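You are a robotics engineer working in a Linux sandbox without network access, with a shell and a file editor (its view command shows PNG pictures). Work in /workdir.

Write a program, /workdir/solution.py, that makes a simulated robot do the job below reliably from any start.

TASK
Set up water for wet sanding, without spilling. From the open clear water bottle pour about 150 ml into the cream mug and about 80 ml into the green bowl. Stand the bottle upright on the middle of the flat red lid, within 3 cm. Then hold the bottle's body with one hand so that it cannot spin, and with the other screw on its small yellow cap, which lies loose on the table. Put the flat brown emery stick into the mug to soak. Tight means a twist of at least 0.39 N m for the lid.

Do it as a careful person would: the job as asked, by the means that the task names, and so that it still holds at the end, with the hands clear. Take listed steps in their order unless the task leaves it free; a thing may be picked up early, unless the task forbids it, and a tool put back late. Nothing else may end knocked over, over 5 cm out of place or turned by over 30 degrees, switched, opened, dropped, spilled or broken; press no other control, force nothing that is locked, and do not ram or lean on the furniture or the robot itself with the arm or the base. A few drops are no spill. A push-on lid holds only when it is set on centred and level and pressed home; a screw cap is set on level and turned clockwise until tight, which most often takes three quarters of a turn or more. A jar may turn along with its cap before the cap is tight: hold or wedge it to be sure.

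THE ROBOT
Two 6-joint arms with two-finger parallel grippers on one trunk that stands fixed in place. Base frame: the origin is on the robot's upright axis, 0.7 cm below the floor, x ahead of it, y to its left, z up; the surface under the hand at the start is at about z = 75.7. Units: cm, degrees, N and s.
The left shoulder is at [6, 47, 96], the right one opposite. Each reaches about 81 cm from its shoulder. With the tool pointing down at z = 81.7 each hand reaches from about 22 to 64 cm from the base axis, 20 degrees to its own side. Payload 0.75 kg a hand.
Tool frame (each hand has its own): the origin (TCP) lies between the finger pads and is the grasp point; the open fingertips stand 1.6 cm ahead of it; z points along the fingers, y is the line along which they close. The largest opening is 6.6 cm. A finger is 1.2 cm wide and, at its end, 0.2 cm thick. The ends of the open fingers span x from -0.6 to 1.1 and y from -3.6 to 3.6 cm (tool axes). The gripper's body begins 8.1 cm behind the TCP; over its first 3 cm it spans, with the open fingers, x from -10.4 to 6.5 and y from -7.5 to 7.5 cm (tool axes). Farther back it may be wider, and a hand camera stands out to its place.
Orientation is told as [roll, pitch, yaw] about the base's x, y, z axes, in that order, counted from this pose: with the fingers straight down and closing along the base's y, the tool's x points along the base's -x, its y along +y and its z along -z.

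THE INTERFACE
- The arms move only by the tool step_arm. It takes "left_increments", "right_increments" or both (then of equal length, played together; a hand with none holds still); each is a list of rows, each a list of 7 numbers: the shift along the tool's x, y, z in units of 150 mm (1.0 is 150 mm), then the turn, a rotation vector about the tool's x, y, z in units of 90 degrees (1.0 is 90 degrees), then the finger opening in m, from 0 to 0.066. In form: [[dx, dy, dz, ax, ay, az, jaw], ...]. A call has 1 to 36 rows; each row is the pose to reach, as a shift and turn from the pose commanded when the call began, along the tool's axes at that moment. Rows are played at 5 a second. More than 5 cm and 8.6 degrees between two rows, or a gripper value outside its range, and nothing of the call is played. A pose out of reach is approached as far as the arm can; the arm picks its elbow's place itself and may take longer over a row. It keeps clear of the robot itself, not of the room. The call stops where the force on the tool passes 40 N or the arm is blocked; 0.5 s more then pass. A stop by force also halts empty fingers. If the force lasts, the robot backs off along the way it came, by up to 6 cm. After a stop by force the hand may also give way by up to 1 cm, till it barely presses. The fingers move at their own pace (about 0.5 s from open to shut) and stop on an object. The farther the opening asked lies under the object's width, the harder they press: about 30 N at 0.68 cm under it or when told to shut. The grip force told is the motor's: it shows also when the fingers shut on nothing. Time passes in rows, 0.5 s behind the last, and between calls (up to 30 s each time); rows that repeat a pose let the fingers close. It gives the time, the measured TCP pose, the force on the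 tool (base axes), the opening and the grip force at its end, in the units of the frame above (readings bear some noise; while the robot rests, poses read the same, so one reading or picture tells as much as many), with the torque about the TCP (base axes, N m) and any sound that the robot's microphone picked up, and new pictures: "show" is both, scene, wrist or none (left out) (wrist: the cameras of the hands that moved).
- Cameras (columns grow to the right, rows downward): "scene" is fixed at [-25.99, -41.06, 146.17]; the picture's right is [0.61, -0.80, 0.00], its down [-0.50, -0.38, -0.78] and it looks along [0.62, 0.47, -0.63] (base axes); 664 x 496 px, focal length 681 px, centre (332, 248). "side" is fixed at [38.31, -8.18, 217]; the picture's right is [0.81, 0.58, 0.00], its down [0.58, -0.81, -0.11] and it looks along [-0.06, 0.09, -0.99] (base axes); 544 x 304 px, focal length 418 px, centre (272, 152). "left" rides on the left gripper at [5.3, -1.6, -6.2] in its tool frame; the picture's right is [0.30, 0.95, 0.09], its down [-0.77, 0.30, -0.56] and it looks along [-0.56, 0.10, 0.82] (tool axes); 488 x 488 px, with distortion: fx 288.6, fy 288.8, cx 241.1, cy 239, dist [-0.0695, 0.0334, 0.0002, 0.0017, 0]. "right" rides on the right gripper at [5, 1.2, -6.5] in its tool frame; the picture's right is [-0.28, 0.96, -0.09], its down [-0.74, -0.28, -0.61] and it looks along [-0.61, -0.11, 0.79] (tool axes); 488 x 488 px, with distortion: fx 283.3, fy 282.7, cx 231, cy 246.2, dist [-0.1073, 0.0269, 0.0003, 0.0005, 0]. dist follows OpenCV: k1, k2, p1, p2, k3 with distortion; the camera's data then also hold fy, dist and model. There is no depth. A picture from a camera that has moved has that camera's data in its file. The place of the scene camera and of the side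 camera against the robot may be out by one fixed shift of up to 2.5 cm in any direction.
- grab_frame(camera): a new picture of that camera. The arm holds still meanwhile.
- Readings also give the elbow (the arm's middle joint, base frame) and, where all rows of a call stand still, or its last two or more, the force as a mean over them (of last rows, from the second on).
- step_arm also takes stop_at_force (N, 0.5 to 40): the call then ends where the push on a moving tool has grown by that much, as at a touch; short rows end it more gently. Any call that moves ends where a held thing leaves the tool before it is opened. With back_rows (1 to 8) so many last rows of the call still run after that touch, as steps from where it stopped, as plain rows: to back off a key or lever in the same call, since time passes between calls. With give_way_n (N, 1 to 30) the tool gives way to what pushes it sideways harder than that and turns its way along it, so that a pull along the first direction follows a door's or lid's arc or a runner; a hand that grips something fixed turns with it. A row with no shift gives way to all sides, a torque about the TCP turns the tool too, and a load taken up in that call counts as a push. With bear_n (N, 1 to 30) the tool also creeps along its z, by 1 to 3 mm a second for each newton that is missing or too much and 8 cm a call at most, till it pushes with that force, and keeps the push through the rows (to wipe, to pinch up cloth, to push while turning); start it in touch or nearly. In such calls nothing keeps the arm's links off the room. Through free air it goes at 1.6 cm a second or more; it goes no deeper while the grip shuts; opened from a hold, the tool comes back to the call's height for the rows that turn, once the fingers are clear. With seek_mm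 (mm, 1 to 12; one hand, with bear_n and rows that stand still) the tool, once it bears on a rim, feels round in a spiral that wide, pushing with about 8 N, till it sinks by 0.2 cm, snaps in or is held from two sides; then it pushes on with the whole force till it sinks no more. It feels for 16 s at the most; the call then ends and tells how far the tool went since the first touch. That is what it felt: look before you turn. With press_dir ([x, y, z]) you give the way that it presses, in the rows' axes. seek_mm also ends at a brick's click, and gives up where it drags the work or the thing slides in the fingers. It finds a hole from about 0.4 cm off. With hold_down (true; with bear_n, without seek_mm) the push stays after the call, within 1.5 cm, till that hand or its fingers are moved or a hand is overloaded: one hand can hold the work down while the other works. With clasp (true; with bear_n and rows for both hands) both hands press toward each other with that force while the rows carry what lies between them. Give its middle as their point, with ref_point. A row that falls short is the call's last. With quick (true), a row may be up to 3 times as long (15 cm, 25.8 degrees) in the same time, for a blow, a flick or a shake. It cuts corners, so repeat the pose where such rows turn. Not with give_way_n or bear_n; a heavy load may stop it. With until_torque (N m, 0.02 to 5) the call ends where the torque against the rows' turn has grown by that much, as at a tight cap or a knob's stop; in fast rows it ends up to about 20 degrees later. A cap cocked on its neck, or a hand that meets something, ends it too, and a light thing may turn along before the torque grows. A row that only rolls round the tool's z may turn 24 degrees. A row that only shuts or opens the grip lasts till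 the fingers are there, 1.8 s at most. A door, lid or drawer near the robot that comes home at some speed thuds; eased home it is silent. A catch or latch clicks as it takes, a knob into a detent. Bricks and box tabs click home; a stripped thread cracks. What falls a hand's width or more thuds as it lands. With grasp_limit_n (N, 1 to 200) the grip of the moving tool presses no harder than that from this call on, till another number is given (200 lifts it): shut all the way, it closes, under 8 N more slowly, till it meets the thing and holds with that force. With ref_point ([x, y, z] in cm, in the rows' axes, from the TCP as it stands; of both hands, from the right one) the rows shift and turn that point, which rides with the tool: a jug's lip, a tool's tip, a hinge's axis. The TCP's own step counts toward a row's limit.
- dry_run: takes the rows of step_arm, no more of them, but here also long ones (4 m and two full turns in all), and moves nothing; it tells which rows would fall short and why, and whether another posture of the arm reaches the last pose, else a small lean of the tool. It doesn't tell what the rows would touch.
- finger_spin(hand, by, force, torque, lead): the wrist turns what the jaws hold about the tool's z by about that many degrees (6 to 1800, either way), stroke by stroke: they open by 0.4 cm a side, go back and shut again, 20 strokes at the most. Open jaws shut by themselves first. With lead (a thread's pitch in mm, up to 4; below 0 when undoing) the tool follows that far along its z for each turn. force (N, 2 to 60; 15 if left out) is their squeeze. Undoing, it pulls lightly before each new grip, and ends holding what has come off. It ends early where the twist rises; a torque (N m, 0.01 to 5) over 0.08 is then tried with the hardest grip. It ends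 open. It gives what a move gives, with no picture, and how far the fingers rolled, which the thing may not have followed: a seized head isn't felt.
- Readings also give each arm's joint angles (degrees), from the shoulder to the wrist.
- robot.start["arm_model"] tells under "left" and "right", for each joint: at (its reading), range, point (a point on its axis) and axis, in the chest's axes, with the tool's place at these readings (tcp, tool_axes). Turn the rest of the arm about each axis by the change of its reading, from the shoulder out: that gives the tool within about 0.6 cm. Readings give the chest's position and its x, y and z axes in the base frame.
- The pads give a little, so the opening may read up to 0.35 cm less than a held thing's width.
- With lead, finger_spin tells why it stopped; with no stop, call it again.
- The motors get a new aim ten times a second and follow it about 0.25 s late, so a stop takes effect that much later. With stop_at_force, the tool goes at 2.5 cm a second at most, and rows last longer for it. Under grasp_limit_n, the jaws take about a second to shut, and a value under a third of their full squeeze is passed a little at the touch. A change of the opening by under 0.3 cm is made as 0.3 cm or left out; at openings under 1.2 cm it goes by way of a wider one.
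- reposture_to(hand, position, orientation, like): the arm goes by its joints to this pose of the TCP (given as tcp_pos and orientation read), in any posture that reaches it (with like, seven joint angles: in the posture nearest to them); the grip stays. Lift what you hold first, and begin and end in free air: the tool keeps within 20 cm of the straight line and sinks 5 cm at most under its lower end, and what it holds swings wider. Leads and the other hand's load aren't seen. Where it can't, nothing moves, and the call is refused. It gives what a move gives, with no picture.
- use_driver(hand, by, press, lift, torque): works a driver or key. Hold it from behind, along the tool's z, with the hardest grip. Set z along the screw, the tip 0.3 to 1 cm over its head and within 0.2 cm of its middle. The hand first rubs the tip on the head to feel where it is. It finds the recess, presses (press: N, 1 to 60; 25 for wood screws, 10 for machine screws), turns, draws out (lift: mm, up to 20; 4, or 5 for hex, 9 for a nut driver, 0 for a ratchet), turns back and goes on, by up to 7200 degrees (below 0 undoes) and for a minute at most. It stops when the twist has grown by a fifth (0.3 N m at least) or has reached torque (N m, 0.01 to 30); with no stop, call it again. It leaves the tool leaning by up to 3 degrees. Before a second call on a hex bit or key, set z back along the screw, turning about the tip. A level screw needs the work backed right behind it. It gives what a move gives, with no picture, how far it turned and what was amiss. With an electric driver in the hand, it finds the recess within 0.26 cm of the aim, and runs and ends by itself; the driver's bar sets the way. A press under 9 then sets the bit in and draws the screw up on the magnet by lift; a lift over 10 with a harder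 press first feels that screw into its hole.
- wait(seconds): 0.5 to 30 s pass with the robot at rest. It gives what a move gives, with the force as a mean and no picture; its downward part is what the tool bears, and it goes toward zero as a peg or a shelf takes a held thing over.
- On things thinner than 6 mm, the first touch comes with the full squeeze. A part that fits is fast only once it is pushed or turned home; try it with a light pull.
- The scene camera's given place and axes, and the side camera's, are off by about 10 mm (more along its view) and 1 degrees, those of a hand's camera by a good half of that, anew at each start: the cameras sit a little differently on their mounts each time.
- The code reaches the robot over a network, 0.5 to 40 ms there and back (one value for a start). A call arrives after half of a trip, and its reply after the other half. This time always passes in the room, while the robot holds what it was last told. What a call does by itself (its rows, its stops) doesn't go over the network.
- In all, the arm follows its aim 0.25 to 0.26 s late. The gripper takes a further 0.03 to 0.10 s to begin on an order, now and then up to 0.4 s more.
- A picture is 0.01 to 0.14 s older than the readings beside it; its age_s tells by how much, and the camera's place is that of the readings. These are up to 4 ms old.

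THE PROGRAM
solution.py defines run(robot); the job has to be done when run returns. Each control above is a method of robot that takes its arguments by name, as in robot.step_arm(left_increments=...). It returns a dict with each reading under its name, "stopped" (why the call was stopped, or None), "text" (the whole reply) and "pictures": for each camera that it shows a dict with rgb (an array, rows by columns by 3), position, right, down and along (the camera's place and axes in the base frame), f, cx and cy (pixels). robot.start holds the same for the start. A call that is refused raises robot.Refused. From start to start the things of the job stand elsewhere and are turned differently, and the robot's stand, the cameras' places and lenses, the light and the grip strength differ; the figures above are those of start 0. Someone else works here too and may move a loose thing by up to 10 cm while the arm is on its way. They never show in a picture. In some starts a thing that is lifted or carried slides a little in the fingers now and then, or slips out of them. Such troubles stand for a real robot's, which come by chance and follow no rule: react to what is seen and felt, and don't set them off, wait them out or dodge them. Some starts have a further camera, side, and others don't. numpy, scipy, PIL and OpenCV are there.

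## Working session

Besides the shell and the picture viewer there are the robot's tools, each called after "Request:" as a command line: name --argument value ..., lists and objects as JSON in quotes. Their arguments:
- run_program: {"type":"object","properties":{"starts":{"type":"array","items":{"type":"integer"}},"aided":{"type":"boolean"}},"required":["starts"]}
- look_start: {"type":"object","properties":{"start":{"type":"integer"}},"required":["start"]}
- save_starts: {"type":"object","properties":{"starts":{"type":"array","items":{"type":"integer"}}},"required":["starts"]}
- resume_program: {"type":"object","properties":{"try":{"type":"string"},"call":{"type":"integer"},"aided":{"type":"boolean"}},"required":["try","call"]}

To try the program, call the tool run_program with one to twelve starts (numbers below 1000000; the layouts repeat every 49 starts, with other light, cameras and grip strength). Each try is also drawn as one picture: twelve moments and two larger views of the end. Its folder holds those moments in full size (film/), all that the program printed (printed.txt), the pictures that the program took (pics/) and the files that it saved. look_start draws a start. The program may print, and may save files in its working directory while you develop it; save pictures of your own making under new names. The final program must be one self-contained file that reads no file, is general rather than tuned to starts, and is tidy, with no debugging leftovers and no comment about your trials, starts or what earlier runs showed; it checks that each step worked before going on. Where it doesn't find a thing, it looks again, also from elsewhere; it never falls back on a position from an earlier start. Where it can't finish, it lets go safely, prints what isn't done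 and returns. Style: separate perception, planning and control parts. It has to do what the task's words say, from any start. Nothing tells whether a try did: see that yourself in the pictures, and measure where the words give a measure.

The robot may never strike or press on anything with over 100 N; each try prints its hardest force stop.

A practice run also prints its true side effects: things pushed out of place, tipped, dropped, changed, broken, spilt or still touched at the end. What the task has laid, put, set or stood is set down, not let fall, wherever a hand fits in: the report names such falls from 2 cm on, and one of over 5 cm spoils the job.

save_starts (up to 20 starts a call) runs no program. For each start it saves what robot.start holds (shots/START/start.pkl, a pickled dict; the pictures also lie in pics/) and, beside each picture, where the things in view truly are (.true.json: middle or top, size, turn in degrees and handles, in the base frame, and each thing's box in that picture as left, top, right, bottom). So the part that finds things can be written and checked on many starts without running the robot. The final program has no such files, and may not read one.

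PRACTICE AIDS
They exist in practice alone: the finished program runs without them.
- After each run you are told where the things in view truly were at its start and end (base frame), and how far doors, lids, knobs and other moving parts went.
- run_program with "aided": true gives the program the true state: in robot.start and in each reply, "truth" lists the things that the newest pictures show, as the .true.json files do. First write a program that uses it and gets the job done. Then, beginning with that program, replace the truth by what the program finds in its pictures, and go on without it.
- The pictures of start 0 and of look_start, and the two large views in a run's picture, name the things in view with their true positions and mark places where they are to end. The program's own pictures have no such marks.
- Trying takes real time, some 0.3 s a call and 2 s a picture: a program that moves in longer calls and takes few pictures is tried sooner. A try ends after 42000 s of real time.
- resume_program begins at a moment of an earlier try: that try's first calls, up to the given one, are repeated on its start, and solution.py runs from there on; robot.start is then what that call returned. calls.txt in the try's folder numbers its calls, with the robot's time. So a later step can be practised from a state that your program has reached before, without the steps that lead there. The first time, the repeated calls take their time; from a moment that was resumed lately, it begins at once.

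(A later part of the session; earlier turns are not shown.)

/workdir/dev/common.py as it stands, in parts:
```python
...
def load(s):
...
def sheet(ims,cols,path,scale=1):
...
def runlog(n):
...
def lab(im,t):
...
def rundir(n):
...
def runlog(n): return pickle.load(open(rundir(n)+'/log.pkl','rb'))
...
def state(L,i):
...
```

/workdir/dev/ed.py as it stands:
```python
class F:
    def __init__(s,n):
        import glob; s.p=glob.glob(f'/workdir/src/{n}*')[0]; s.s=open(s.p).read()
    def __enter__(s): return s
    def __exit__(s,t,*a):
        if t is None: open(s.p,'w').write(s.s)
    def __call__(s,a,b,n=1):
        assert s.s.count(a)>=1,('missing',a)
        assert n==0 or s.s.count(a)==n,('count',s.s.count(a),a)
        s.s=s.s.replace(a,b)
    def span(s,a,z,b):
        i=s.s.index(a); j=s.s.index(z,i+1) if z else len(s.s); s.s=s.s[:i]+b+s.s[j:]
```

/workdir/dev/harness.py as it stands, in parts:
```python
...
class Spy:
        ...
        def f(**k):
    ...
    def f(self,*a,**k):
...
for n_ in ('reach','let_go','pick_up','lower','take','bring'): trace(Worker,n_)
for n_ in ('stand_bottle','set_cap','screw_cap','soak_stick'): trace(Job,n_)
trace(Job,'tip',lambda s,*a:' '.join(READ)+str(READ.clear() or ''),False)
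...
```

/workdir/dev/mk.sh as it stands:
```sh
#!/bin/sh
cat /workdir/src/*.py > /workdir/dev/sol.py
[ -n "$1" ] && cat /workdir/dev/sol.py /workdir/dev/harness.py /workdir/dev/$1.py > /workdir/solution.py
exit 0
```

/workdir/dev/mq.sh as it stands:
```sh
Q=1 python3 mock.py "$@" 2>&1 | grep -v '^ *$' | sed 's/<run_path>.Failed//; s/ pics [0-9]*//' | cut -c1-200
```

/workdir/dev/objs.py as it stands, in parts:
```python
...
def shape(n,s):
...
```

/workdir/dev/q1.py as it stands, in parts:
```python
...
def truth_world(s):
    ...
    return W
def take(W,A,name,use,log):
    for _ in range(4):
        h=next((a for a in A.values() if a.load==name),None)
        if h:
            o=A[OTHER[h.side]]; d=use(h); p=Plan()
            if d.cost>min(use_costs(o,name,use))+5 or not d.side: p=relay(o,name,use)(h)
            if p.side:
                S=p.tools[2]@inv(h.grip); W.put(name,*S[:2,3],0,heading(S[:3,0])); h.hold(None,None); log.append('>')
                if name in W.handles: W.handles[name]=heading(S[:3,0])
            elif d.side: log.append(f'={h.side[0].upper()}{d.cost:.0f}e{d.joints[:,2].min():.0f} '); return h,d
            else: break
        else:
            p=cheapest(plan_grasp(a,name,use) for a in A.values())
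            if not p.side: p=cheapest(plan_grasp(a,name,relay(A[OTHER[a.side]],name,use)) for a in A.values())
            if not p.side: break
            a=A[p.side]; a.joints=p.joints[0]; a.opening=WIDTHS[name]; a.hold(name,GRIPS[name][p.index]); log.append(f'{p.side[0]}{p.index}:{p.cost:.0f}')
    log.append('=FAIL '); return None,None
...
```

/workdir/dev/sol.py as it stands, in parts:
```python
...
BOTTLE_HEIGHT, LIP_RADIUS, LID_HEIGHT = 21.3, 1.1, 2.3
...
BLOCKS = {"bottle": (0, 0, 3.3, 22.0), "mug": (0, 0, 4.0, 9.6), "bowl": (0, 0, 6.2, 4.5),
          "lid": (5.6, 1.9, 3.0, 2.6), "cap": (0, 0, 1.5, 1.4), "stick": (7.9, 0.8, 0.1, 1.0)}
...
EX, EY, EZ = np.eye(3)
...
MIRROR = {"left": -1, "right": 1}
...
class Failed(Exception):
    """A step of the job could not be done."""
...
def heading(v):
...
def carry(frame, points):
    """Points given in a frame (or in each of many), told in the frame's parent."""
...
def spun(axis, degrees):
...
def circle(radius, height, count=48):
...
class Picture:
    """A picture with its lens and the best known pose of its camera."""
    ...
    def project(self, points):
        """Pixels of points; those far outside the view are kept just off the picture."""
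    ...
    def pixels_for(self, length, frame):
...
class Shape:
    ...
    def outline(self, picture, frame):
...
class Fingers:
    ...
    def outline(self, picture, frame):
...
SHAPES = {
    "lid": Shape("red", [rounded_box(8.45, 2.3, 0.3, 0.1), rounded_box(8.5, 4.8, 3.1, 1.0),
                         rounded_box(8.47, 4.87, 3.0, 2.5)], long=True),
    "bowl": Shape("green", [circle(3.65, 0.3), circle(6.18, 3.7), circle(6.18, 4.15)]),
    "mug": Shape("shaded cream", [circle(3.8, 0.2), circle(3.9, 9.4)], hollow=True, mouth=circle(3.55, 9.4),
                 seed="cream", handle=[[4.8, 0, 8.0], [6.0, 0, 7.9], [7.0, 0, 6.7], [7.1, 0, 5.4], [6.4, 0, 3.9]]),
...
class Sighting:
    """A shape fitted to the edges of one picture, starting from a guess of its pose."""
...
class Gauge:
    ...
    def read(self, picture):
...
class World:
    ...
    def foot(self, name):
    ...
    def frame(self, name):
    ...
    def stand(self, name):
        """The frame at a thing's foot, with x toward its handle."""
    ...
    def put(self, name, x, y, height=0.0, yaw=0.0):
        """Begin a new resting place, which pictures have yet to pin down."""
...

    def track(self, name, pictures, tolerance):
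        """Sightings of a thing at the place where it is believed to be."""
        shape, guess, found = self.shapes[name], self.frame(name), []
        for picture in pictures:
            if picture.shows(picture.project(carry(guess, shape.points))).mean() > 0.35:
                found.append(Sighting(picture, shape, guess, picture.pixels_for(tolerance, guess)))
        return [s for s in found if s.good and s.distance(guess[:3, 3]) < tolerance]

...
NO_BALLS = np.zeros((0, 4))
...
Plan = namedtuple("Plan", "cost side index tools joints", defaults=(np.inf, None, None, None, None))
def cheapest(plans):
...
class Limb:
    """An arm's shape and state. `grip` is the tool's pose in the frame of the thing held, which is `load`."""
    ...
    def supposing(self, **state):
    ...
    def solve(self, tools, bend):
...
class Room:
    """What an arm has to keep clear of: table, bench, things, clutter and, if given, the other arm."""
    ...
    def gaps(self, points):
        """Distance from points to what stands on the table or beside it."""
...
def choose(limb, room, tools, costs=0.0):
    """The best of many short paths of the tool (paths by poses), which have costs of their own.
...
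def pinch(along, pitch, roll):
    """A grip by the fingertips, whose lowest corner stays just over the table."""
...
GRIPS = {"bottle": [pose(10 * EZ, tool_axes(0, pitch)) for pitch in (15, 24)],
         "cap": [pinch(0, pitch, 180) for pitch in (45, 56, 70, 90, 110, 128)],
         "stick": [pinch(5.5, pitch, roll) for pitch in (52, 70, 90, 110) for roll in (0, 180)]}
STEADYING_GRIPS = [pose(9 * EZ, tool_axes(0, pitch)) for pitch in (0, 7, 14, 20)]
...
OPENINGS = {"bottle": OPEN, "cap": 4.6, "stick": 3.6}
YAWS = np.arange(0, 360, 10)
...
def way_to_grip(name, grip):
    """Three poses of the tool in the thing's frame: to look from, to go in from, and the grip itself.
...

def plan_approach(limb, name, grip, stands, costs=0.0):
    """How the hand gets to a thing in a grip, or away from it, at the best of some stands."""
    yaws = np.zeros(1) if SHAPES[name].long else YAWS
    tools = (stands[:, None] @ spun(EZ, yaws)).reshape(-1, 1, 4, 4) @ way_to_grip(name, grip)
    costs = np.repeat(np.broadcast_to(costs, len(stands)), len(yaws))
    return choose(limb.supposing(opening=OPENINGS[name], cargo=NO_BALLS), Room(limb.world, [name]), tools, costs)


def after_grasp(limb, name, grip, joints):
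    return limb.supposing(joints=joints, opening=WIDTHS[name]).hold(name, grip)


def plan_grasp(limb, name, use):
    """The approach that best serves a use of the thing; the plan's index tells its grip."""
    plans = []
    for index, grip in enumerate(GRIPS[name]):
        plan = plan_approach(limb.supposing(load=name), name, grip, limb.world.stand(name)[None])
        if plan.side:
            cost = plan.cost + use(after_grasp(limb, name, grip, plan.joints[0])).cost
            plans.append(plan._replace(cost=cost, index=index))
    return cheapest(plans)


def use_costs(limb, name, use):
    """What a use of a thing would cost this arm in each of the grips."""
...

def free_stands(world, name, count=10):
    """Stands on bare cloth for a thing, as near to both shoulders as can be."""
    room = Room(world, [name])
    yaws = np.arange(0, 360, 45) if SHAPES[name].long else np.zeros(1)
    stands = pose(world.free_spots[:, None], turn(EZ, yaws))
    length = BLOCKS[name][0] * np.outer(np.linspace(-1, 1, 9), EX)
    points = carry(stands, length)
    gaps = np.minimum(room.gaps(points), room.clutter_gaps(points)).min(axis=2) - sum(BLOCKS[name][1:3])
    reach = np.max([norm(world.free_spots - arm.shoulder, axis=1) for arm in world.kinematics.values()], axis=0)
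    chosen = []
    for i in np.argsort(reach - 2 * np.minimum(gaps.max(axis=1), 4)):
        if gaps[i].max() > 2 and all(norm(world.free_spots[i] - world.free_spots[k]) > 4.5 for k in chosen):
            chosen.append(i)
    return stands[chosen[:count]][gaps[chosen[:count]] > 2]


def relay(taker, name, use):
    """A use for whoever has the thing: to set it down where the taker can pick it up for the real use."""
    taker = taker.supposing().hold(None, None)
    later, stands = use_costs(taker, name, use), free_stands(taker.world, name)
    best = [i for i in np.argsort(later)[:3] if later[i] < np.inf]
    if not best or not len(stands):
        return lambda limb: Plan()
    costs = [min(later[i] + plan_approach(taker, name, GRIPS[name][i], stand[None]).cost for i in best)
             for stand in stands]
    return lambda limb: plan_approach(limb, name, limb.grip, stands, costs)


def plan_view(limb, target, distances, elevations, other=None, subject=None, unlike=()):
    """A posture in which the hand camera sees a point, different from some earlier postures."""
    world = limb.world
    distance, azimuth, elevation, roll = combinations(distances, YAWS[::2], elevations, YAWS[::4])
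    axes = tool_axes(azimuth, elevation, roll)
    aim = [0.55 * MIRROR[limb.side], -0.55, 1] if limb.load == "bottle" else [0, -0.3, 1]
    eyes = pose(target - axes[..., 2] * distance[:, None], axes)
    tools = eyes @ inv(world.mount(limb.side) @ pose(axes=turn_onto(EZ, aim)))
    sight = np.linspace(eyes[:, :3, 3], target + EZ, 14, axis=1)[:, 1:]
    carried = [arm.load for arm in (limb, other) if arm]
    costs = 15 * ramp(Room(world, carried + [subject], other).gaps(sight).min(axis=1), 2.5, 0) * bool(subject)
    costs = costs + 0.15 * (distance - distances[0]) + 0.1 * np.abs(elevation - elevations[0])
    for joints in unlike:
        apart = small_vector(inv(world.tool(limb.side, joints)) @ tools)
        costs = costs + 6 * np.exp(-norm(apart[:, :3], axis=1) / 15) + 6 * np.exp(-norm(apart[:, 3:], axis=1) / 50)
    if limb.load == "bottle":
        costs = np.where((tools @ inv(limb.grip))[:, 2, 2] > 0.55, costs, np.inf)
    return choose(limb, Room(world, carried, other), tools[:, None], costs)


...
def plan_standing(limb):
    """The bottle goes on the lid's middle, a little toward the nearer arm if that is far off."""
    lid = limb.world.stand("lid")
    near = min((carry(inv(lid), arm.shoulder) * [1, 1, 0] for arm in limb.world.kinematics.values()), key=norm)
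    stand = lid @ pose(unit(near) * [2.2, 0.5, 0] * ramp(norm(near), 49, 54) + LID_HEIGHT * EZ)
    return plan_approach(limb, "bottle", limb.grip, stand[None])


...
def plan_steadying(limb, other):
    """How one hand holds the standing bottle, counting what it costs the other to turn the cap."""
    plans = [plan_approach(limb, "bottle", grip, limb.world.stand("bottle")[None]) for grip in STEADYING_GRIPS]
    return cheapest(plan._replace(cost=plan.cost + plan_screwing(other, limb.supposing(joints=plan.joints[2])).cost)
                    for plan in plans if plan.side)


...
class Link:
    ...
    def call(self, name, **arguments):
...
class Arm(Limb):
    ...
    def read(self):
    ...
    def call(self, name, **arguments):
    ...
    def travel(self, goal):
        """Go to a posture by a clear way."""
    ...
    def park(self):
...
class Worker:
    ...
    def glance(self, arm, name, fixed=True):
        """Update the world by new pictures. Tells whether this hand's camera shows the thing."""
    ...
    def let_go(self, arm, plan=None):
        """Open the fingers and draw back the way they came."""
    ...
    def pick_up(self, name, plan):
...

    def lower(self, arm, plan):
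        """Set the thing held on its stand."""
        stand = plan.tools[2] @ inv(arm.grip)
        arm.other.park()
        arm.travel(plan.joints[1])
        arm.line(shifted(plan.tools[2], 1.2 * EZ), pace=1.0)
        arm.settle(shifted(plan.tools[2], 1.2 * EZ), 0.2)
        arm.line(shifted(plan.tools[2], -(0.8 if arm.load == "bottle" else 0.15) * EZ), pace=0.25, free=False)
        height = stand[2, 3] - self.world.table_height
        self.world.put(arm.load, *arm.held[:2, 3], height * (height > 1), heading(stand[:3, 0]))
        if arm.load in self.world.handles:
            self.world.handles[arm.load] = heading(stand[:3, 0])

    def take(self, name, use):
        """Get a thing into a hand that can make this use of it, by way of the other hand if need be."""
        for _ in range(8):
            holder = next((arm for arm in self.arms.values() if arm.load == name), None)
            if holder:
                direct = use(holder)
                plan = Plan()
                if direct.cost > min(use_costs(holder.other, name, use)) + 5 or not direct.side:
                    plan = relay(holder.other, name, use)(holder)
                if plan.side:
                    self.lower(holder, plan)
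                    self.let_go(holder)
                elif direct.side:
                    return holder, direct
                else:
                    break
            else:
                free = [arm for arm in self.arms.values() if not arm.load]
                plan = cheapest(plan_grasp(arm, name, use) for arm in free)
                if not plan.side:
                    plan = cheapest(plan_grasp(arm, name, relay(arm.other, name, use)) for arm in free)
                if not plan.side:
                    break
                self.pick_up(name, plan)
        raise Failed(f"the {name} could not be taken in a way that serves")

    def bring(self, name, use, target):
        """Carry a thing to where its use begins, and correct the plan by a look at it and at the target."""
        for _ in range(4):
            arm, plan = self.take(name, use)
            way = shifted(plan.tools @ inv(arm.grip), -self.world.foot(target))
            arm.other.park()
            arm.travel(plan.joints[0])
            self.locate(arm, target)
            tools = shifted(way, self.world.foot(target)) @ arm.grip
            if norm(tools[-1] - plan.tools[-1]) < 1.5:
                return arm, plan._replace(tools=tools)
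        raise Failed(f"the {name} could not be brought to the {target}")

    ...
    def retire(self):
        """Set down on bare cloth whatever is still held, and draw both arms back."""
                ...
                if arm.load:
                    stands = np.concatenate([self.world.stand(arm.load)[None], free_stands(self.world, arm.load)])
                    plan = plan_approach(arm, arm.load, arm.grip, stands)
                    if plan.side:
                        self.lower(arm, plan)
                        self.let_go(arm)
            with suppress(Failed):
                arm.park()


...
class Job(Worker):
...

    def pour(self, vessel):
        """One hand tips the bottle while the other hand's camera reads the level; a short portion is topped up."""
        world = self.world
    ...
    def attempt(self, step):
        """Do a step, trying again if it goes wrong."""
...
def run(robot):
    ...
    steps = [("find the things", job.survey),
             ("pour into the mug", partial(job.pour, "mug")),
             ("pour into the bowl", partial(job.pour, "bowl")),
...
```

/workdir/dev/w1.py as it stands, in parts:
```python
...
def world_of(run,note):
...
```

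View /tmp/a.png

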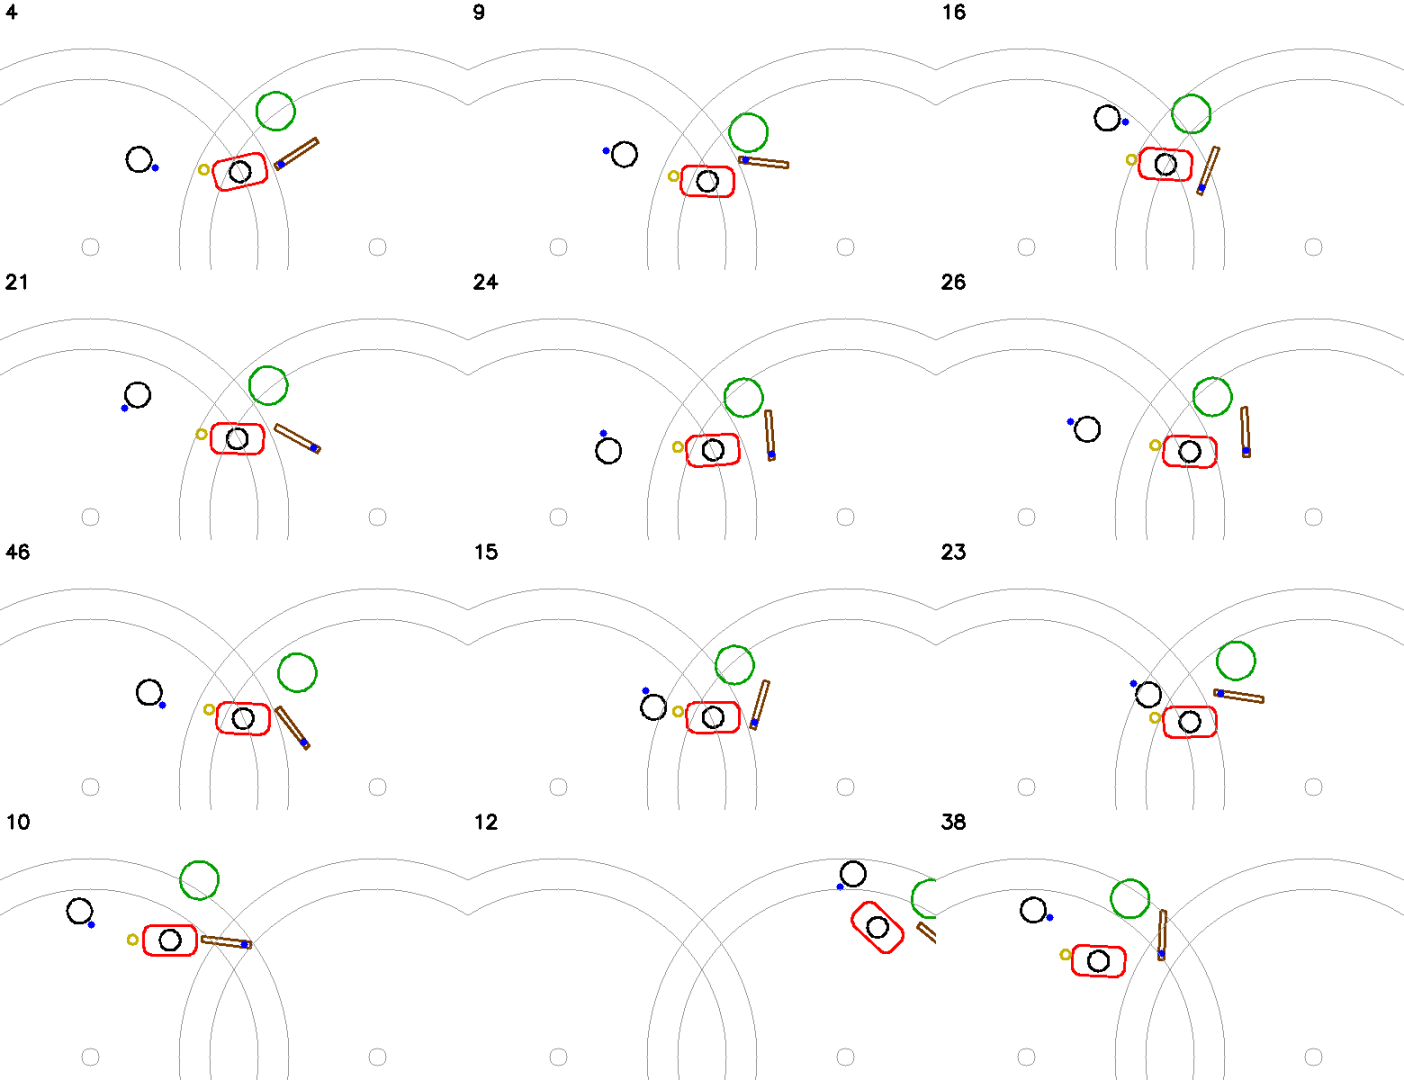

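```bash
cd /workdir/dev; python3 - <<'EOF'
from ed import F
with F('60') as f:
    f('''[pinch(5.5, pitch, roll) for pitch in (52, 70, 90, 110) for roll in (0, 180)]}''','''[pinch(*choice) for choice in itertools.product((5.5, 3), (42, 55, 72, 90, 108, 128), (0, 180))]}''')
    f.span('def plan_approach','def after_grasp','''def plan_approach(limb, name, grips, stands, costs=0.0):
    """How the hand gets to a thing, or away from it, with the best of some stands and grips (costs: stands by grips)."""
    yaws = np.zeros(1) if SHAPES[name].long else YAWS
    ways = spun(EZ, yaws)[:, None] @ np.array([way_to_grip(name, grip) for grip in grips])[:, None]
    tools = np.array(stands)[:, None, None, None] @ ways
    costs = np.broadcast_to(np.asarray(costs)[..., None], tools.shape[:3]).ravel()
    bare = limb.supposing(opening=OPENINGS[name], cargo=NO_BALLS)
    return choose(bare, Room(limb.world, [name]), tools.reshape(-1, 3, 4, 4), costs)


''')
    f('name, grip, limb.world.stand(name)[None])','name, [grip], [limb.world.stand(name)])')
    f('"bottle", limb.grip, stand[None])','"bottle", [limb.grip], [stand])')
    f('"bottle", grip, limb.world.stand("bottle")[None])','"bottle", [grip], [limb.world.stand("bottle")])')
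    f('def free_stands(world, name, count=10)','def free_stands(world, name)')
    f('stands[chosen[:count]][gaps[chosen[:count]] > 2]','stands[chosen[:24]][gaps[chosen[:24]] > 2]')
    f('np.arange(0, 360, 45) if','np.arange(0, 360, 30) if'); f('> 4.5 for k in chosen','> 3.5 for k in chosen')
    f.span('def relay','def plan_view','''def relay(takers, name, use, stands):
    """A use for whoever has the thing: to set it on a stand from which a taker can pick it up for the real use."""
    later = [use_costs(taker, name, use) for taker in takers]
    costs = [[min(plan_approach(taker.supposing(load=name), name, GRIPS[name], [stand], cost).cost
                  for taker, cost in zip(takers, later))] for stand in stands]
    return lambda limb: plan_approach(limb, name, [limb.grip], stands, costs) if costs else Plan()


def plan_taking(limbs, name, use):
    """The grasp that serves a use, or else one from which the thing can be set down and gripped anew."""
    plan = cheapest(plan_grasp(limb, name, use) for limb in limbs)
    if plan.side:
        return plan
    passing = relay(limbs, name, use, free_stands(limbs[0].world, name))
    return cheapest(plan_grasp(limb, name, passing) for limb in limbs)


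''')
with F('30') as f:
    f('''    def track(''','''    def supposing(self, name, *where):
        """A world for planning, in which one thing stands elsewhere."""
        world = copy.copy(self)
        world.places, world.marks = dict(self.places), []
        world.put(name, *where)
        return world

    def track(''')
with F('80') as f:
    f.span('    def take(','    def bring','''    def take(self, name, use):
        """Get a thing into a hand that can make this use of it, setting it down for a new grip if need be."""
        arms = list(self.arms.values())
        for tries in range(8):
            holder = next((arm for arm in arms if arm.load == name), None)
            if holder:
                direct, plan = use(holder), Plan()
                if not direct.side or (tries < 3 and direct.cost > min(use_costs(holder.other, name, use)) + 5):
                    plan = relay(arms, name, use, free_stands(self.world, name))(holder)
                if plan.cost < direct.cost + 7 * (name != "bottle"):
                    self.set_down(holder, plan)
                elif direct.side:
                    return holder, direct
            else:
                plan = plan_taking(arms, name, use)
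                if plan.side:
                    self.pick_up(name, plan)
            if not plan.side:
                break
        raise Failed(f"the {name} could not be taken in a way that serves")

''')
    f('''    def lower(self, arm, plan):
        """Set the thing held on its stand."""''','''    def set_down(self, arm, plan):
        """Set the thing held on its stand and let go of it."""''')
    f('''            self.world.handles[arm.load] = heading(stand[:3, 0])
''','''            self.world.handles[arm.load] = heading(stand[:3, 0])
        self.let_go(arm)
''')
    f('''                        self.lower(arm, plan)
                        self.let_go(arm)
''','''                        self.set_down(arm, plan)
''')
    f('''np.concatenate([self.world.stand(arm.load)[None], free_stands(self.world, arm.load)])''','[self.world.stand(arm.load), *free_stands(self.world, arm.load)]')
    f('arm.load, arm.grip, stands)','arm.load, [arm.grip], stands)')
with F('90') as f:
    f('''        self.lower(arm, plan)
        self.let_go(arm)
''','''        self.set_down(arm, plan)
''')
    f('''    def pour(self''','''    def make_room(self):
        """Lay the cap or the stick aside if the bottle, once on the lid, would keep the hands from it."""
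        later = self.world.supposing("bottle", *self.world.foot("lid")[:2], LID_HEIGHT)
        arms = [arm.supposing(world=later) for arm in self.arms.values()]
        for name, use in (("cap", plan_capping), ("stick", plan_soaking)):
            if not plan_taking(arms, name, use).side:
                self.set_down(*self.take(name, relay(arms, name, use, free_stands(self.world, name))))

    def pour(self''')
    f('''             ("pour into the mug"''','''             ("make room", job.make_room),
             ("pour into the mug"''')
s=open('harness.py').read().replace("'lower'","'set_down'").replace("('stand_bottle'","('make_room','stand_bottle'"); open('harness.py','w').write(s)
EOF
sh mk.sh f0; sh mq.sh '[0,14,35,42,4,9,16,21,24,26,46,15,23]'; grep -c "set_down" /tmp/m/{4,9,16,21,24,26,46,15,23}/printed.txt | tr '\n' ' '; grep -A9 "screw_cap()$" /tmp/m/6/printed.txt | head -0;  python3 - <<'EOF'
from q1 import *
np.set_printoptions(precision=1,suppress=True,linewidth=200)
W=truth_world(10); A={h:Limb(h,W) for h in MIRROR}; W.put('bottle',*W.foot('lid')[:2],2.3); print(W.foot('lid'),A['right'].kinematics.shoulder,vars(A['right'].kinematics))
a=A['right']; az=heading(W.foot('lid')-a.kinematics.shoulder)
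for g in STEADYING_GRIPS[:3]: print(a.solve(W.stand('bottle')@spun(EZ,np.array(az))@way_to_grip('bottle',g),-1)[1:])
EOF
```

```text
0:448/146/76 14:445/144/76 35:429/148/79 42:395/148/77 4:420/143/77 9:445/147/78 16:431/146/77 21:452/148/80 24:472/146/80 26:456/145/77 46:477/148/79 15:441/144/77 23:418/145/77 
/tmp/m/4/printed.txt:2 /tmp/m/9/printed.txt:2 /tmp/m/16/printed.txt:2 /tmp/m/21/printed.txt:2 /tmp/m/24/printed.txt:2 /tmp/m/26/printed.txt:2 /tmp/m/46/printed.txt:3 /tmp/m/15/printed.txt:2 /tmp/m/23/printed.txt:2 [44.2 20.9 76. ] [  6. -47.  96.] {'mirror': 1, 'shoulder': array([  6., -47.,  96.]), 'upper': np.float64(30.587088779418025), 'fore': np.float64(29.994502829685306), 'hand': np.float64(19.981063535257576), 'crook': np.float64(11.23765424303635), 'low': array([-175., -104.,    2., -175., -105., -175.]), 'high': array([175.,  70., 178., 175., 126., 175.])}
[[ 60.6  62.6  45.3  -0.  -17.9  -0. ]
 [ 60.6  72.7  40.8  -0.  -23.5   0. ]]
[[ 60.6  60.8  44.1  -0.   -7.9  -0. ]
 [ 60.6  69.7  42.   -0.  -14.7   0. ]]
[[  60.6   60.4   40.1 -180.    -3.4  180. ]
 [  60.6   68.2   40.3   -0.    -4.4   -0. ]]
```

```bash
cd /workdir/dev; cat > f6.py <<'EOF'

def closeups(j,arm,v):
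    SPY.stack.append('closeup:'+v); seen=[]
    for el in (86,68,50,38):
        p=plan_view(arm,j.world.foot(v)+BLOCKS[v][3]*EZ,(15,18,22,28),(el,el-4),arm.other,v,seen)
        if p.side and p.cost<14:
            try: arm.travel(p.joints[0]); arm.call('wait',seconds=.7); seen.append(arm.joints); j.glance(arm,v,False)
            except Failed: pass
    SPY.stack.pop()
def main(robot):
    j=Job(robot); j.attempt(j.survey); j.attempt(j.make_room)
    for v in ('mug','bowl'):
        a=min(j.arms.values(),key=lambda a:norm(a.kinematics.shoulder-j.world.foot(v))); a.other.park(); closeups(j,a,v)
    for v in ('mug','bowl')[::-1 if j.world.foot('mug')[1]>20 else 1]: j.attempt(partial(j.pour,v))
    j.attempt(j.stand_bottle)
    for v in ('mug','bowl'):
        a=min(j.arms.values(),key=lambda a:norm(a.kinematics.shoulder-j.world.foot(v))); a.other.park(); closeups(j,a,v)
    for s in (j.set_cap,j.screw_cap,j.stand_bottle,j.soak_stick): j.attempt(s)
    j.retire()
EOF
sh mk.sh f6; sh mq.sh '[9,15]'
```

```text
9:595/140/79 15:547/147/78 
```

Request:
run_program --starts '[58,64,95,51]' --aided true

```text
start 58: the program ran to its end; ended at 1606 s after 937 calls; force stops 0; side effects: none; picture: runs/018_start58/film.png
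truly, at the start (base frame, cm): water bottle middle [41.3, 6.3, 86.1], turned 127.0 degrees; mug middle [36.7, 27.3, 80.2], turned 78.0 degrees; bowl middle [43.4, -15.1, 77.7], turned 79.0 degrees; lid middle [27.5, -1.8, 77.3], turned 88.0 degrees; emery stick middle [33.7, -20.0, 75.9], turned -97.0 degrees; lid middle [29.2, 9.2, 76.1], turned 82.0 degrees; springless cord lock middle [51.1, 27.5, 76.0], turned 63.0 degrees; cord lock button middle [51.7, 28.5, 76.0], slid to -0.0 (shut 0.0, open 0.4); cord lock button middle [52.8, 23.9, 76.0], slid to -0.0 (shut 0.0, open 0.4); blocked cord lock middle [53.6, 23.0, 76.0], turned -140.0 degrees; cord lock button middle [54.1, 21.1, 76.0], slid to -0.0 (shut 0.0, open 0.4); blocked cord lock middle [54.3, 17.6, 76.0], turned 148.0 degrees; cord lock middle [55.1, 20.4, 76.0], turned -125.0 degrees; cord lock button middle [54.9, 18.5, 76.0], slid to -0.0 (shut 0.0, open 0.4); cord lock middle [53.7, 14.2, 76.0], turned 39.0 degrees; cord lock button middle [57.0, 24.7, 76.0], slid to -0.0 (shut 0.0, open 0.4)
truly, at the end (base frame, cm): water bottle middle [28.0, -1.1, 88.4], turned 117.0 degrees; mug middle [36.7, 27.3, 80.2], turned 78.0 degrees; bowl middle [43.4, -15.1, 77.7], turned 79.0 degrees; lid middle [27.6, -1.8, 77.3], turned 88.0 degrees; emery stick middle [33.7, -20.0, 75.9], turned -97.0 degrees; lid middle [28.0, -1.1, 98.8], turned -168.0 degrees; bowl middle [61.8, -8.4, 77.7], turned 88.0 degrees; marker pen middle [71.4, -20.3, 76.4], turned 177.0 degrees
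truly, parts that move: cord lock button slides from 0 (shut) to 4 (open) mm: -0 at the start, -0 to -0 on the way, -0 at the end
line 1927, in main
    for s in (j.set_cap,j.screw_cap,j.stand_bottle,j.soak_stick): j.attempt(s)
                                                                  ~~~~~~~~~^^^
  File "solution.py", line 1793, in attempt
    return step()
  File "solution.py", line 1866, in f
    try: r=g(self,*a,**k)
           ~^^^^^^^^^^^^^
  File "solution.py", line 1773, in soak_stick
    arm, plan = self.bring("stick", plan_soaking, "mug")
                ~~~~~~~~~~^^^^^^^^^^^^^^^^^^^^^^^^^^^^^^
  File "solution.py", line 1866, in f
    try: r=g(self,*a,**k)
           ~^^^^^^^^^^^^^
  File "solution.py", line 1581, in bring
    arm, plan = self.take(name, use)
                ~~~~~~~~~^^^^^^^^^^^
  File "solution.py", line 1866, in f
    try: r=g(self,*a,**k)
           ~^^^^^^^^^^^^^
  File "solution.py", line 1576, in take
    raise Failed(f"the {name} could not be taken in a way that serves")
<run_path>.Failed: the stick could not be taken in a way that serves

REAL 3634 CPU 167 SIM 1606.5
                                                                                                                                                                                                                                                                                                                                                                                                                                                                                                                                                                                                                                                                                                                                                                                                                                                                                                                                                                                                                                                                                                                                                                                                                                                                                                                        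                                                                                                                                                                                                                                    .

start 64: the program ran to its end; ended at 695 s after 516 calls; force stops 0; side effects: none; picture: runs/018_start64/film.png
truly, at the start (base frame, cm): water bottle middle [42.8, 1.5, 86.3], turned 13.0 degrees; mug middle [33.8, 16.6, 80.4], turned 26.0 degrees; bowl middle [45.9, -10.7, 77.9], turned 89.0 degrees; lid middle [28.8, -3.6, 77.5], turned 91.0 degrees; emery stick middle [32.9, -18.9, 76.1], turned -16.0 degrees; lid middle [30.7, 7.8, 76.3], turned 70.0 degrees; springless cord lock middle [53.3, 25.1, 76.2], turned 60.0 degrees; cord lock button middle [54.9, 21.4, 76.2], slid to -0.0 (shut 0.0, open 0.4); cord lock button middle [54.3, 11.0, 76.2], slid to -0.0 (shut 0.0, open 0.4); cord lock button middle [53.9, 26.1, 76.2], slid to -0.0 (shut 0.0, open 0.4); blocked cord lock middle [55.6, 20.5, 76.2], turned -142.0 degrees; cord lock middle [55.2, 11.6, 76.2], turned 36.0 degrees; cord lock button middle [56.0, 18.5, 76.2], slid to -0.0 (shut 0.0, open 0.4); blocked cord lock middle [56.0, 15.0, 76.2], turned 145.0 degrees; cord lock middle [56.9, 17.8, 76.2], turned -127.0 degrees
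truly, at the end (base frame, cm): water bottle middle [28.5, -2.9, 88.6], turned 42.0 degrees; mug middle [33.8, 16.6, 80.4], turned 26.0 degrees; bowl middle [45.9, -10.7, 77.9], turned 89.0 degrees; lid middle [28.8, -3.6, 77.5], turned 91.0 degrees; emery stick middle [33.4, 16.8, 83.2], turned -138.0 degrees; lid middle [28.5, -2.9, 98.9], turned 178.0 degrees
truly, parts that move: cord lock button slides from 0 (shut) to 4 (open) mm: -0 at the start, -0 to -0 on the way, -0 at the end
119.] F=[8.1, 21.7, -6.8] jaw=1.71 18.6 
[508 t=670]  r line([34.9 18.7 95.4], [34.1 17.8 89.9]) -> None err=[ 0.1  -0.12  0.63] [0.3 0.  0.1] q=[ 72.  51.  74.  44. -33. 146.] F=[2.6, 4.0, 5.3] jaw=1.71 18.6 
[509 t=672]  r set_jaw(3.60, 5) -> None q=[ 72.  51.  74.  44. -32. 146.] F=[0.0, -0.2, -1.2] jaw=3.61 0.1 
[510 t=674]  r line([31.5 14.8 90.5]) -> None err=[-0.   -0.14 -0.15] [-0.2  0.1 -0.1] q=[ 74.  45.  86.  41. -38. 150.] F=[6.1, 17.8, -9.1] jaw=3.61 0.0 
[512 t=683]  r travel([ 84.1  34.7  72.  -48.3  51.5  93.4]) -> None dq=[ 0.1 -0.7  0.   0.1 -0.1  0.2] q=[ 84.  34.  72. -48.  51.  94.] F=[0.6, -9.7, 1.6] jaw=3.61 0.0 
[514 t=691]  r travel([34.6 39.2 87.1 93.4 68.9 80. ]) -> None dq=[ 0.1 -0.1 -0.5 -0.8 -0.1  0.5] q=[35. 39. 87. 93. 69. 80.] F=[2.1, 0.1, 4.8] jaw=3.61 0.0 
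[516 t=695] r travel([ 10.  -35.  115.   92.6  40.   80.5]) -> None dq=[-0.1  0.3  0.1 -0.4 -0.3  0.2] q=[ 10. -35. 115.  92.  40.  81.] F=[8.6, 6.1, 8.1] jaw=3.61 0.1 
REAL 3367 CPU 27 SIM 695.1
                                                                                                                                                                                                                                                                                                                                                                                                                                                                                                                                                                                                                                                                                                                                                                                                                                                                                                                                                                                                                                                                                                                                                                                                                                                                                                                                                                                                                                                                                                                                                            .

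start 95: the program ran to its end; ended at 683 s after 431 calls; force stops 0; side effects: none; picture: runs/018_start95/film.png
truly, at the start (base frame, cm): water bottle middle [40.5, 2.3, 85.2], turned -46.0 degrees; mug middle [35.6, 26.4, 79.3], turned -135.0 degrees; bowl middle [43.4, -20.7, 76.8], turned -139.0 degrees; lid middle [28.4, -3.0, 76.4], turned 87.0 degrees; emery stick middle [25.4, -19.2, 75.0], turned 37.0 degrees; lid middle [31.4, 8.1, 75.2], turned 90.0 degrees; springless cord lock middle [52.8, 25.7, 75.1], turned 61.0 degrees; cord lock button middle [53.3, 26.6, 75.1], slid to -0.0 (shut 0.0, open 0.4); blocked cord lock middle [55.1, 21.1, 75.1], turned -141.0 degrees; cord lock middle [55.0, 12.3, 75.1], turned 37.0 degrees; blocked cord lock middle [55.7, 15.6, 75.1], turned 146.0 degrees; cord lock middle [56.5, 18.5, 75.1], turned -126.0 degrees
truly, at the end (base frame, cm): water bottle middle [28.1, -3.3, 87.5], turned -59.0 degrees; mug middle [35.6, 26.4, 79.3], turned -135.0 degrees; bowl middle [43.4, -20.7, 76.8], turned -139.0 degrees; lid middle [28.3, -3.1, 76.4], turned 87.0 degrees; emery stick middle [37.1, 29.2, 82.1], turned -99.0 degrees; lid middle [28.1, -3.3, 97.8], turned -148.0 degrees
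truly, parts that move: cord lock button slides from 0 (shut) to 4 (open) mm: -0 at the start, -0 to -0 on the way, -0 at the end
.0, 12.5, -3.2] jaw=1.73 18.6 
[423 t=662]  l line([37.4 30.3 95.2], [37.2 29.1 89.7]) -> None err=[0.06 0.   0.07] [-0.1 -0.3  0. ] q=[ 51.  29.  97. -41.  93. -37.] F=[2.4, -3.5, 4.6] jaw=1.73 18.7 
[424 t=664]  l set_jaw(3.60, 5) -> None q=[ 51.  29.  97. -41.  93. -37.] F=[-0.7, 2.2, 4.4] jaw=3.6 0.1 
[425 t=666]  l line([36.6 26.  92.1]) -> None err=[ 0.03  0.07 -0.  ] [ 0.3 -0.3 -0.1] q=[ 54.  30.  90. -39. 100. -39.] F=[-8.4, 14.2, 0.6] jaw=3.6 0.1 
[426 t=670]  l travel([ 83.6   4.5 135.1 -64.4  74.   40.9]) -> None dq=[-0.1  0.2 -0.3  0.3 -0.2 -0.5] q=[ 84.   5. 135. -64.  74.  40.] F=[1.6, -12.1, -5.1] jaw=3.6 0.1 
[429 t=679]  l travel([ -5.6  40.9  83.8  47.  107.4  87.1]) -> None dq=[-0.3 -0.3 -0.1 -0.1  0.1 -0.1] q=[ -6.  41.  84.  47. 108.  87.] F=[4.9, 0.2, 5.3] jaw=3.6 0.1 
[431 t=683] l travel([ 10.  -35.  115.   46.9  40.   87. ]) -> None dq=[ 0.2  0.1  0.2 -0.2 -0.2 -0.1] q=[ 10. -35. 115.  47.  40.  87.] F=[9.0, -0.3, 8.6] jaw=3.6 0.2 
REAL 2545 CPU 27 SIM 683.0
                                                                                                                                                                                                                                                                                                                                                                                                                                                                                                                                                                                                                                                                                                                                                                                                                                                                                                                                                                                                                                                                                                                                                                                                                                                                                                                        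                                                                                                                                                                                                                                    .

start 51: the program ran to its end; ended at 678 s after 439 calls; force stops 0; side effects: none; picture: runs/018_start51/film.png
truly, at the start (base frame, cm): water bottle middle [41.4, -6.9, 85.9], turned -98.0 degrees; mug middle [44.8, 19.9, 80.0], turned -76.0 degrees; bowl middle [51.8, -24.5, 77.5], turned -71.0 degrees; lid middle [30.3, -6.6, 77.1], turned 92.0 degrees; emery stick middle [32.2, -22.9, 75.7], turned -138.0 degrees; lid middle [30.8, 5.6, 75.9], turned 55.0 degrees; cord lock button middle [54.4, 10.5, 75.8], slid to -0.0 (shut 0.0, open 0.4); cord lock middle [55.2, 11.3, 75.8], turned 43.0 degrees; blocked cord lock middle [55.6, 14.7, 75.8], turned 152.0 degrees; cord lock button middle [53.7, 20.9, 75.8], slid to -0.0 (shut 0.0, open 0.4); cord lock button middle [55.2, 18.2, 75.8], slid to -0.0 (shut 0.0, open 0.4); blocked cord lock middle [54.5, 20.1, 75.8], turned -135.0 degrees; cord lock middle [56.1, 17.6, 75.8], turned -120.0 degrees; cord lock button middle [58.4, 14.0, 75.8], slid to -0.0 (shut 0.0, open 0.4); cord lock middle [59.6, 14.1, 75.8], turned -86.0 degrees
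truly, at the end (base frame, cm): water bottle middle [29.7, -5.9, 88.2], turned -138.0 degrees; mug middle [44.8, 19.9, 80.0], turned -76.0 degrees; bowl middle [51.8, -24.5, 77.5], turned -71.0 degrees; lid middle [30.3, -6.6, 77.1], turned 92.0 degrees; emery stick middle [43.1, 20.6, 82.8], turned 39.0 degrees
truly, parts that move: cord lock button slides from 0 (shut) to 4 (open) mm: -0 at the start, -0 to -0 on the way, -0 at the end
-6.1] jaw=1.7 18.9 
[431 t=652]  r line([39.6 17.7 94.6], [40.6 18.5 89.1]) -> None err=[-0.01  0.01  0.38] [ 0.1  0.  -0.1] q=[ 68.  64.  55.  53. -43. -37.] F=[-8.9, -22.6, 8.6] jaw=1.7 18.8 
[432 t=654]  r set_jaw(3.60, 5) -> None q=[ 68.  64.  55.  53. -43. -37.] F=[-7.4, -16.9, 7.1] jaw=3.61 0.2 
[433 t=657]  r line([37.5 15.9 88.9]) -> None err=[ 0.29  0.11 -0.18] [-0.   0.2 -0. ] q=[ 70.  58.  69.  50. -49. -31.] F=[9.2, 23.8, -11.6] jaw=3.61 0.1 
[434 t=664]  r travel([ 42.4  53.2  70.7 119.1  51.8   7.7]) -> None dq=[ 0.1 -1.1  1.2  0.4 -0.2 -0.8] q=[ 42.  52.  72. 120.  52.   7.] F=[-2.0, -1.3, 6.1] jaw=3.61 0.0 
[437 t=673]  r travel([ 83.4  28.9  73.  -48.2  62.5  10.2]) -> None dq=[-0.2 -0.2  0.2  0.3 -0.6 -0.4] q=[ 83.  29.  73. -48.  62.  10.] F=[0.6, 5.0, 5.8] jaw=3.61 0.2 
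[439 t=678] r travel([ 10.  -35.  115.  -47.9  40.    9.8]) -> None dq=[-0.7 -0.4  0.5  0.7 -0.2 -0.4] q=[  9. -35. 116. -47.  40.   9.] F=[10.7, 4.5, 8.5] jaw=3.61 0.0 
REAL 2604 CPU 27 SIM 678.4
                                                                                                                                                                                                                                                                                                                                                                                                                                                                                                                                                                                                                                                                                                                                                                                                                                                                                                                                                                                                                                                                                                                                                                                                                                                                                                                                                                                                                                                                                                                                                            .
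```

```bash
cd /workdir/runs; for s in 58 64 95 51; do echo == $s; grep -h "RAISED\|tip(\|POURED\|STOP" 018_start$s/printed.txt | grep -v "torque" | sed 's/ [0-9]*:0\( [0-9]*:0\)\{2,\}/ ..\1/' | cut -c1-260 | head -16; done; grep -n "soak_stick()$" 018_start58/printed.txt | head -2
```

```text
== 58
[153 t=210]   tip(right, ., .) -> None .. 84:0 85:21 85:28 86:33 86:41 87:43 87:49 87:59 87:66 87:70 88:74 88:78 cpu 1.5
[155 t=212]  pour(bowl) -> None POURED 83 cpu 2.9
[240 t=306]   tip(left, ., .) -> None .. 87:0 87:4 88:8 88:0 89:15 89:22 90:33 90:30 91:45 91:57 92:65 92:65 93:80 93:90 93:91 94:111 94:115 95:121 95:134 95:135 95:148 cpu 1.4
[242 t=308]  pour(mug) -> None POURED 141 cpu 3.5
[489 t=760]    take(stick, .) RAISED Failed('the stick could not be taken in a way that serves')
[489 t=760]   bring(stick, ., mug) RAISED Failed('the stick could not be taken in a way that serves')
[489 t=760]  soak_stick() RAISED Failed('the stick could not be taken in a way that serves')
[601 t=960]    take(stick, .) RAISED Failed('the stick could not be taken in a way that serves')
[601 t=960]   bring(stick, ., mug) RAISED Failed('the stick could not be taken in a way that serves')
[601 t=960]  soak_stick() RAISED Failed('the stick could not be taken in a way that serves')
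[713 t=1165]    take(stick, .) RAISED Failed('the stick could not be taken in a way that serves')
[713 t=1165]   bring(stick, ., mug) RAISED Failed('the stick could not be taken in a way that serves')
[713 t=1165]  soak_stick() RAISED Failed('the stick could not be taken in a way that serves')
[825 t=1380]    take(stick, .) RAISED Failed('the stick could not be taken in a way that serves')
[825 t=1380]   bring(stick, ., mug) RAISED Failed('the stick could not be taken in a way that serves')
[825 t=1380]  soak_stick() RAISED Failed('the stick could not be taken in a way that serves')
== 64
[190 t=271]   tip(right, ., .) -> None .. 83:0 84:8 84:6 84:3 85:11 85:10 86:9 86:32 87:37 87:41 88:49 88:59 88:75 89:80 89:90 90:100 91:104 91:119 91:127 91:134 91:147 cpu 1.9
[232 t=297]   tip(right, ., .) -> None 52:134 87:138 87:138 87:137 88:137 88:139 88:138 88:137 88:139 89:139 89:138 89:137 89:137 89:135 89:140 89:138 90:138 90:135 90:145 90:147 
[280 t=327]   tip(right, ., .) -> None 51:139 87:139 87:141 87:140 87:141 88:140 88:141 88:139 88:140 88:141 89:140 89:139 89:139 89:139 89:140 90:146 90:146 90:147 90:139 90:141 91:140 91:145 91:148 cpu 1.1
[282 t=329]  pour(mug) -> None POURED 141 cpu 5.4
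[352 t=380]   tip(right, ., .) -> None .. 92:0 93:24 93:26 94:27 94:37 95:41 95:46 96:53 96:57 96:63 97:63 97:66 97:68 97:70 97:74 97:79 cpu 1.4
[354 t=382]  pour(bowl) -> None POURED 83 cpu 2.7
== 95
[147 t=208]   tip(right, ., .) -> None .. 83:0 84:24 84:27 85:31 85:38 85:41 86:46 87:50 87:59 87:66 87:73 cpu 1.4
[149 t=210]  pour(bowl) -> None POURED 78 cpu 2.7
[242 t=317]   tip(left, ., .) -> None .. 87:0 87:10 88:0 88:10 89:11 89:40 90:40 90:48 91:50 91:67 92:67 92:81 93:92 93:99 93:104 94:119 94:116 94:134 94:127 95:144 cpu 1.4
[244 t=319]  pour(mug) -> None POURED 142 cpu 4.0
== 51
[149 t=224]   tip(right, ., .) -> None .. 82:0 82:8 83:0 83:26 84:29 84:29 85:32 85:43 86:50 86:57 86:65 86:68 87:70 87:76 cpu 1.5
[151 t=226]  pour(bowl) -> None POURED 83 cpu 2.8
[240 t=328]   tip(left, ., .) -> None .. 86:0 86:28 87:10 87:6 88:13 88:12 89:18 89:34 90:46 90:52 90:58 91:80 91:77 92:84 92:99 93:109 93:116 94:125 94:137 94:132 94:137 94:149 cpu 1.5
[242 t=330]  pour(mug) -> None POURED 144 cpu 3.6
230:[376 t=562]  soak_stick()
326:[489 t=760]  soak_stick()
```

```bash
cd /workdir/dev; sed -n 230,250p ../runs/018_start58/printed.txt | sed 's/lid \[.*stick/stick/' | cut -c1-170; python3 - <<'EOF'
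from w1 import *
r='18_58'; L=runlog(r); N=dict(pickle.load(open(rundir(r)+'/notes.pkl','rb'))); ims=[]
I=[i for i,(n,k,o) in enumerate(L) if n=='grab_frame' and k['tag'].startswith('soak') and k['camera'] in S.MIRROR]
for i in I[:4]:
    h=L[i][1]['camera']; note=N[min(j for j in N if j>=i)]; p=S.Picture(h,L[i][2]['pictures'][h],state(L,i),note['cloths'][h]); p.frame=note['frames'][h]
    W=world_of(r,note); sh=S.SHAPES['stick']; g=W.frame('stick'); s=S.Sighting(p,sh,g,p.pixels_for(1.2,g)); im=p.rgb.copy()
    for F,col in ((g,(255,0,0)),(s.frame,(0,0,255))):
        for a in p.project(S.carry(F,list(sh.outline(p,F))[0])): cv2.circle(im,tuple(a.astype(int)),2,col,-1)
    ims.append(lab(im,f'{r} {i} {s.fit:.2f} {s.cover:.2f}'))
sheet(ims,4,'/tmp/a.png',.8)
EOF
```

```text
[376 t=562]  soak_stick()
[376 t=562]   bring(stick, ., mug)
[376 t=562]    take(stick, .)
[376 t=562]     pick_up(stick, Plan(20.7 right #23 [ 32.  27. 127. -89. -26.  42.]))
[377 t=568]     l travel([  10.   -35.   115.    83.5   40.  -126.5]) -> None dq=[ 0.1  0.   0.2 -0.2 -0.3 -0.3] q=[  10.  -35.  115.   83.   40. -127.] F=[10.3, -2.5, 7.
[377 t=568]      reach(right, stick, Plan(20.7 right #23 [ 32.  27. 127. -89. -26.  42.]), 3.60)
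[378 t=569]      r set_jaw(3.60, 1) -> None q=[ 10. -35. 115.   2.  40.  59.] F=[9.4, 4.0, 6.8] jaw=3.62 0.0 
[379 t=574]      r travel([  23.2   10.9  133.4 -110.7  -32.1   59.3]) -> None dq=[-0.6  0.1 -0.4 -0.2  0.3 -0.4] q=[  23.   11.  133. -111.  -32.   59.] F=[3.4, 1.1, 4.7
[382 t=574]       glance(right, stick) -> False stick [ 0.5 -0.   0.2] sc5; slack [ 0.05 -0.01  0.03 -0.12  0.04  0.21] 
[383 t=576]      r line([ 33.9 -23.   84.4]) -> None err=[ 0.21 -0.12 -0.13] [-0.4 -0.1  0. ] q=[  23.   11.  133. -111.  -32.   60.] F=[13.2, 3.6, -7.1] jaw=3.62 0.1 
[383 t=576]       find(stick)
[384 t=580]       r travel([  25.4  -16.2  135.  -153.8  -37.8   -8.5]) -> None dq=[-0.1  0.1 -0.   0.2 -0.5 -0. ] q=[  25.  -16.  135. -154.  -38.   -8.] F=[10.7, 6.3, -
[388 t=588]       l travel([ 81.1  37.8  62.  147.8 -50.6   8.5]) -> None dq=[ 0.  -0.3 -0.7  0.7 -0.2 -0.2] q=[ 81.  38.  61. 148. -51.   8.] F=[1.2, -4.1, 6.3] jaw=6.59
[391 t=588]       find(stick) -> None stick [0.5 0.1 0.2] le7sc7si6 
[391 t=588]      reach(right, stick, Plan(20.7 right #23 [ 32.  27. 127. -89. -26.  42.]), 3.60) -> False  cpu 1.0
[391 t=588]     pick_up(stick, Plan(20.6 right #23 [ 32.  27. 127. -89. -26.  42.]))
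[392 t=595]     l travel([ 10.  -35.  115.  148.5 -40.    8.3]) -> None dq=[ 0.5  0.  -0.2 -0.4 -0.6  0.5] q=[ 10. -35. 115. 148. -41.   9.] F=[9.1, -3.7, 8.4] jaw=6.59 0
[392 t=595]      reach(right, stick, Plan(20.6 right #23 [ 32.  27. 127. -89. -26.  42.]), 3.60)
[393 t=600]      r travel([  23.1   10.9  133.4 -110.8  -32.1   59.3]) -> None dq=[ 0.1 -0.4  0.2  0.6  0.1 -1. ] q=[  23.   10.  134. -110.  -32.   58.] F=[-9.4, -4.1, 4
[396 t=600]       glance(right, stick) -> False stick [0.5 0.2 0.2] sc6; slack [ 0.04 -0.04  0.02 -0.02  0.01  0.25] 
[397 t=601]      r line([ 33.9 -23.1  84.4]) -> None err=[ 0.1  -0.11 -0.07] [-0.2 -0.  -0.4] q=[  23.   11.  134. -111.  -32.   59.] F=[-11.8, -3.2, 2.7] jaw=3.62 0.1 
```

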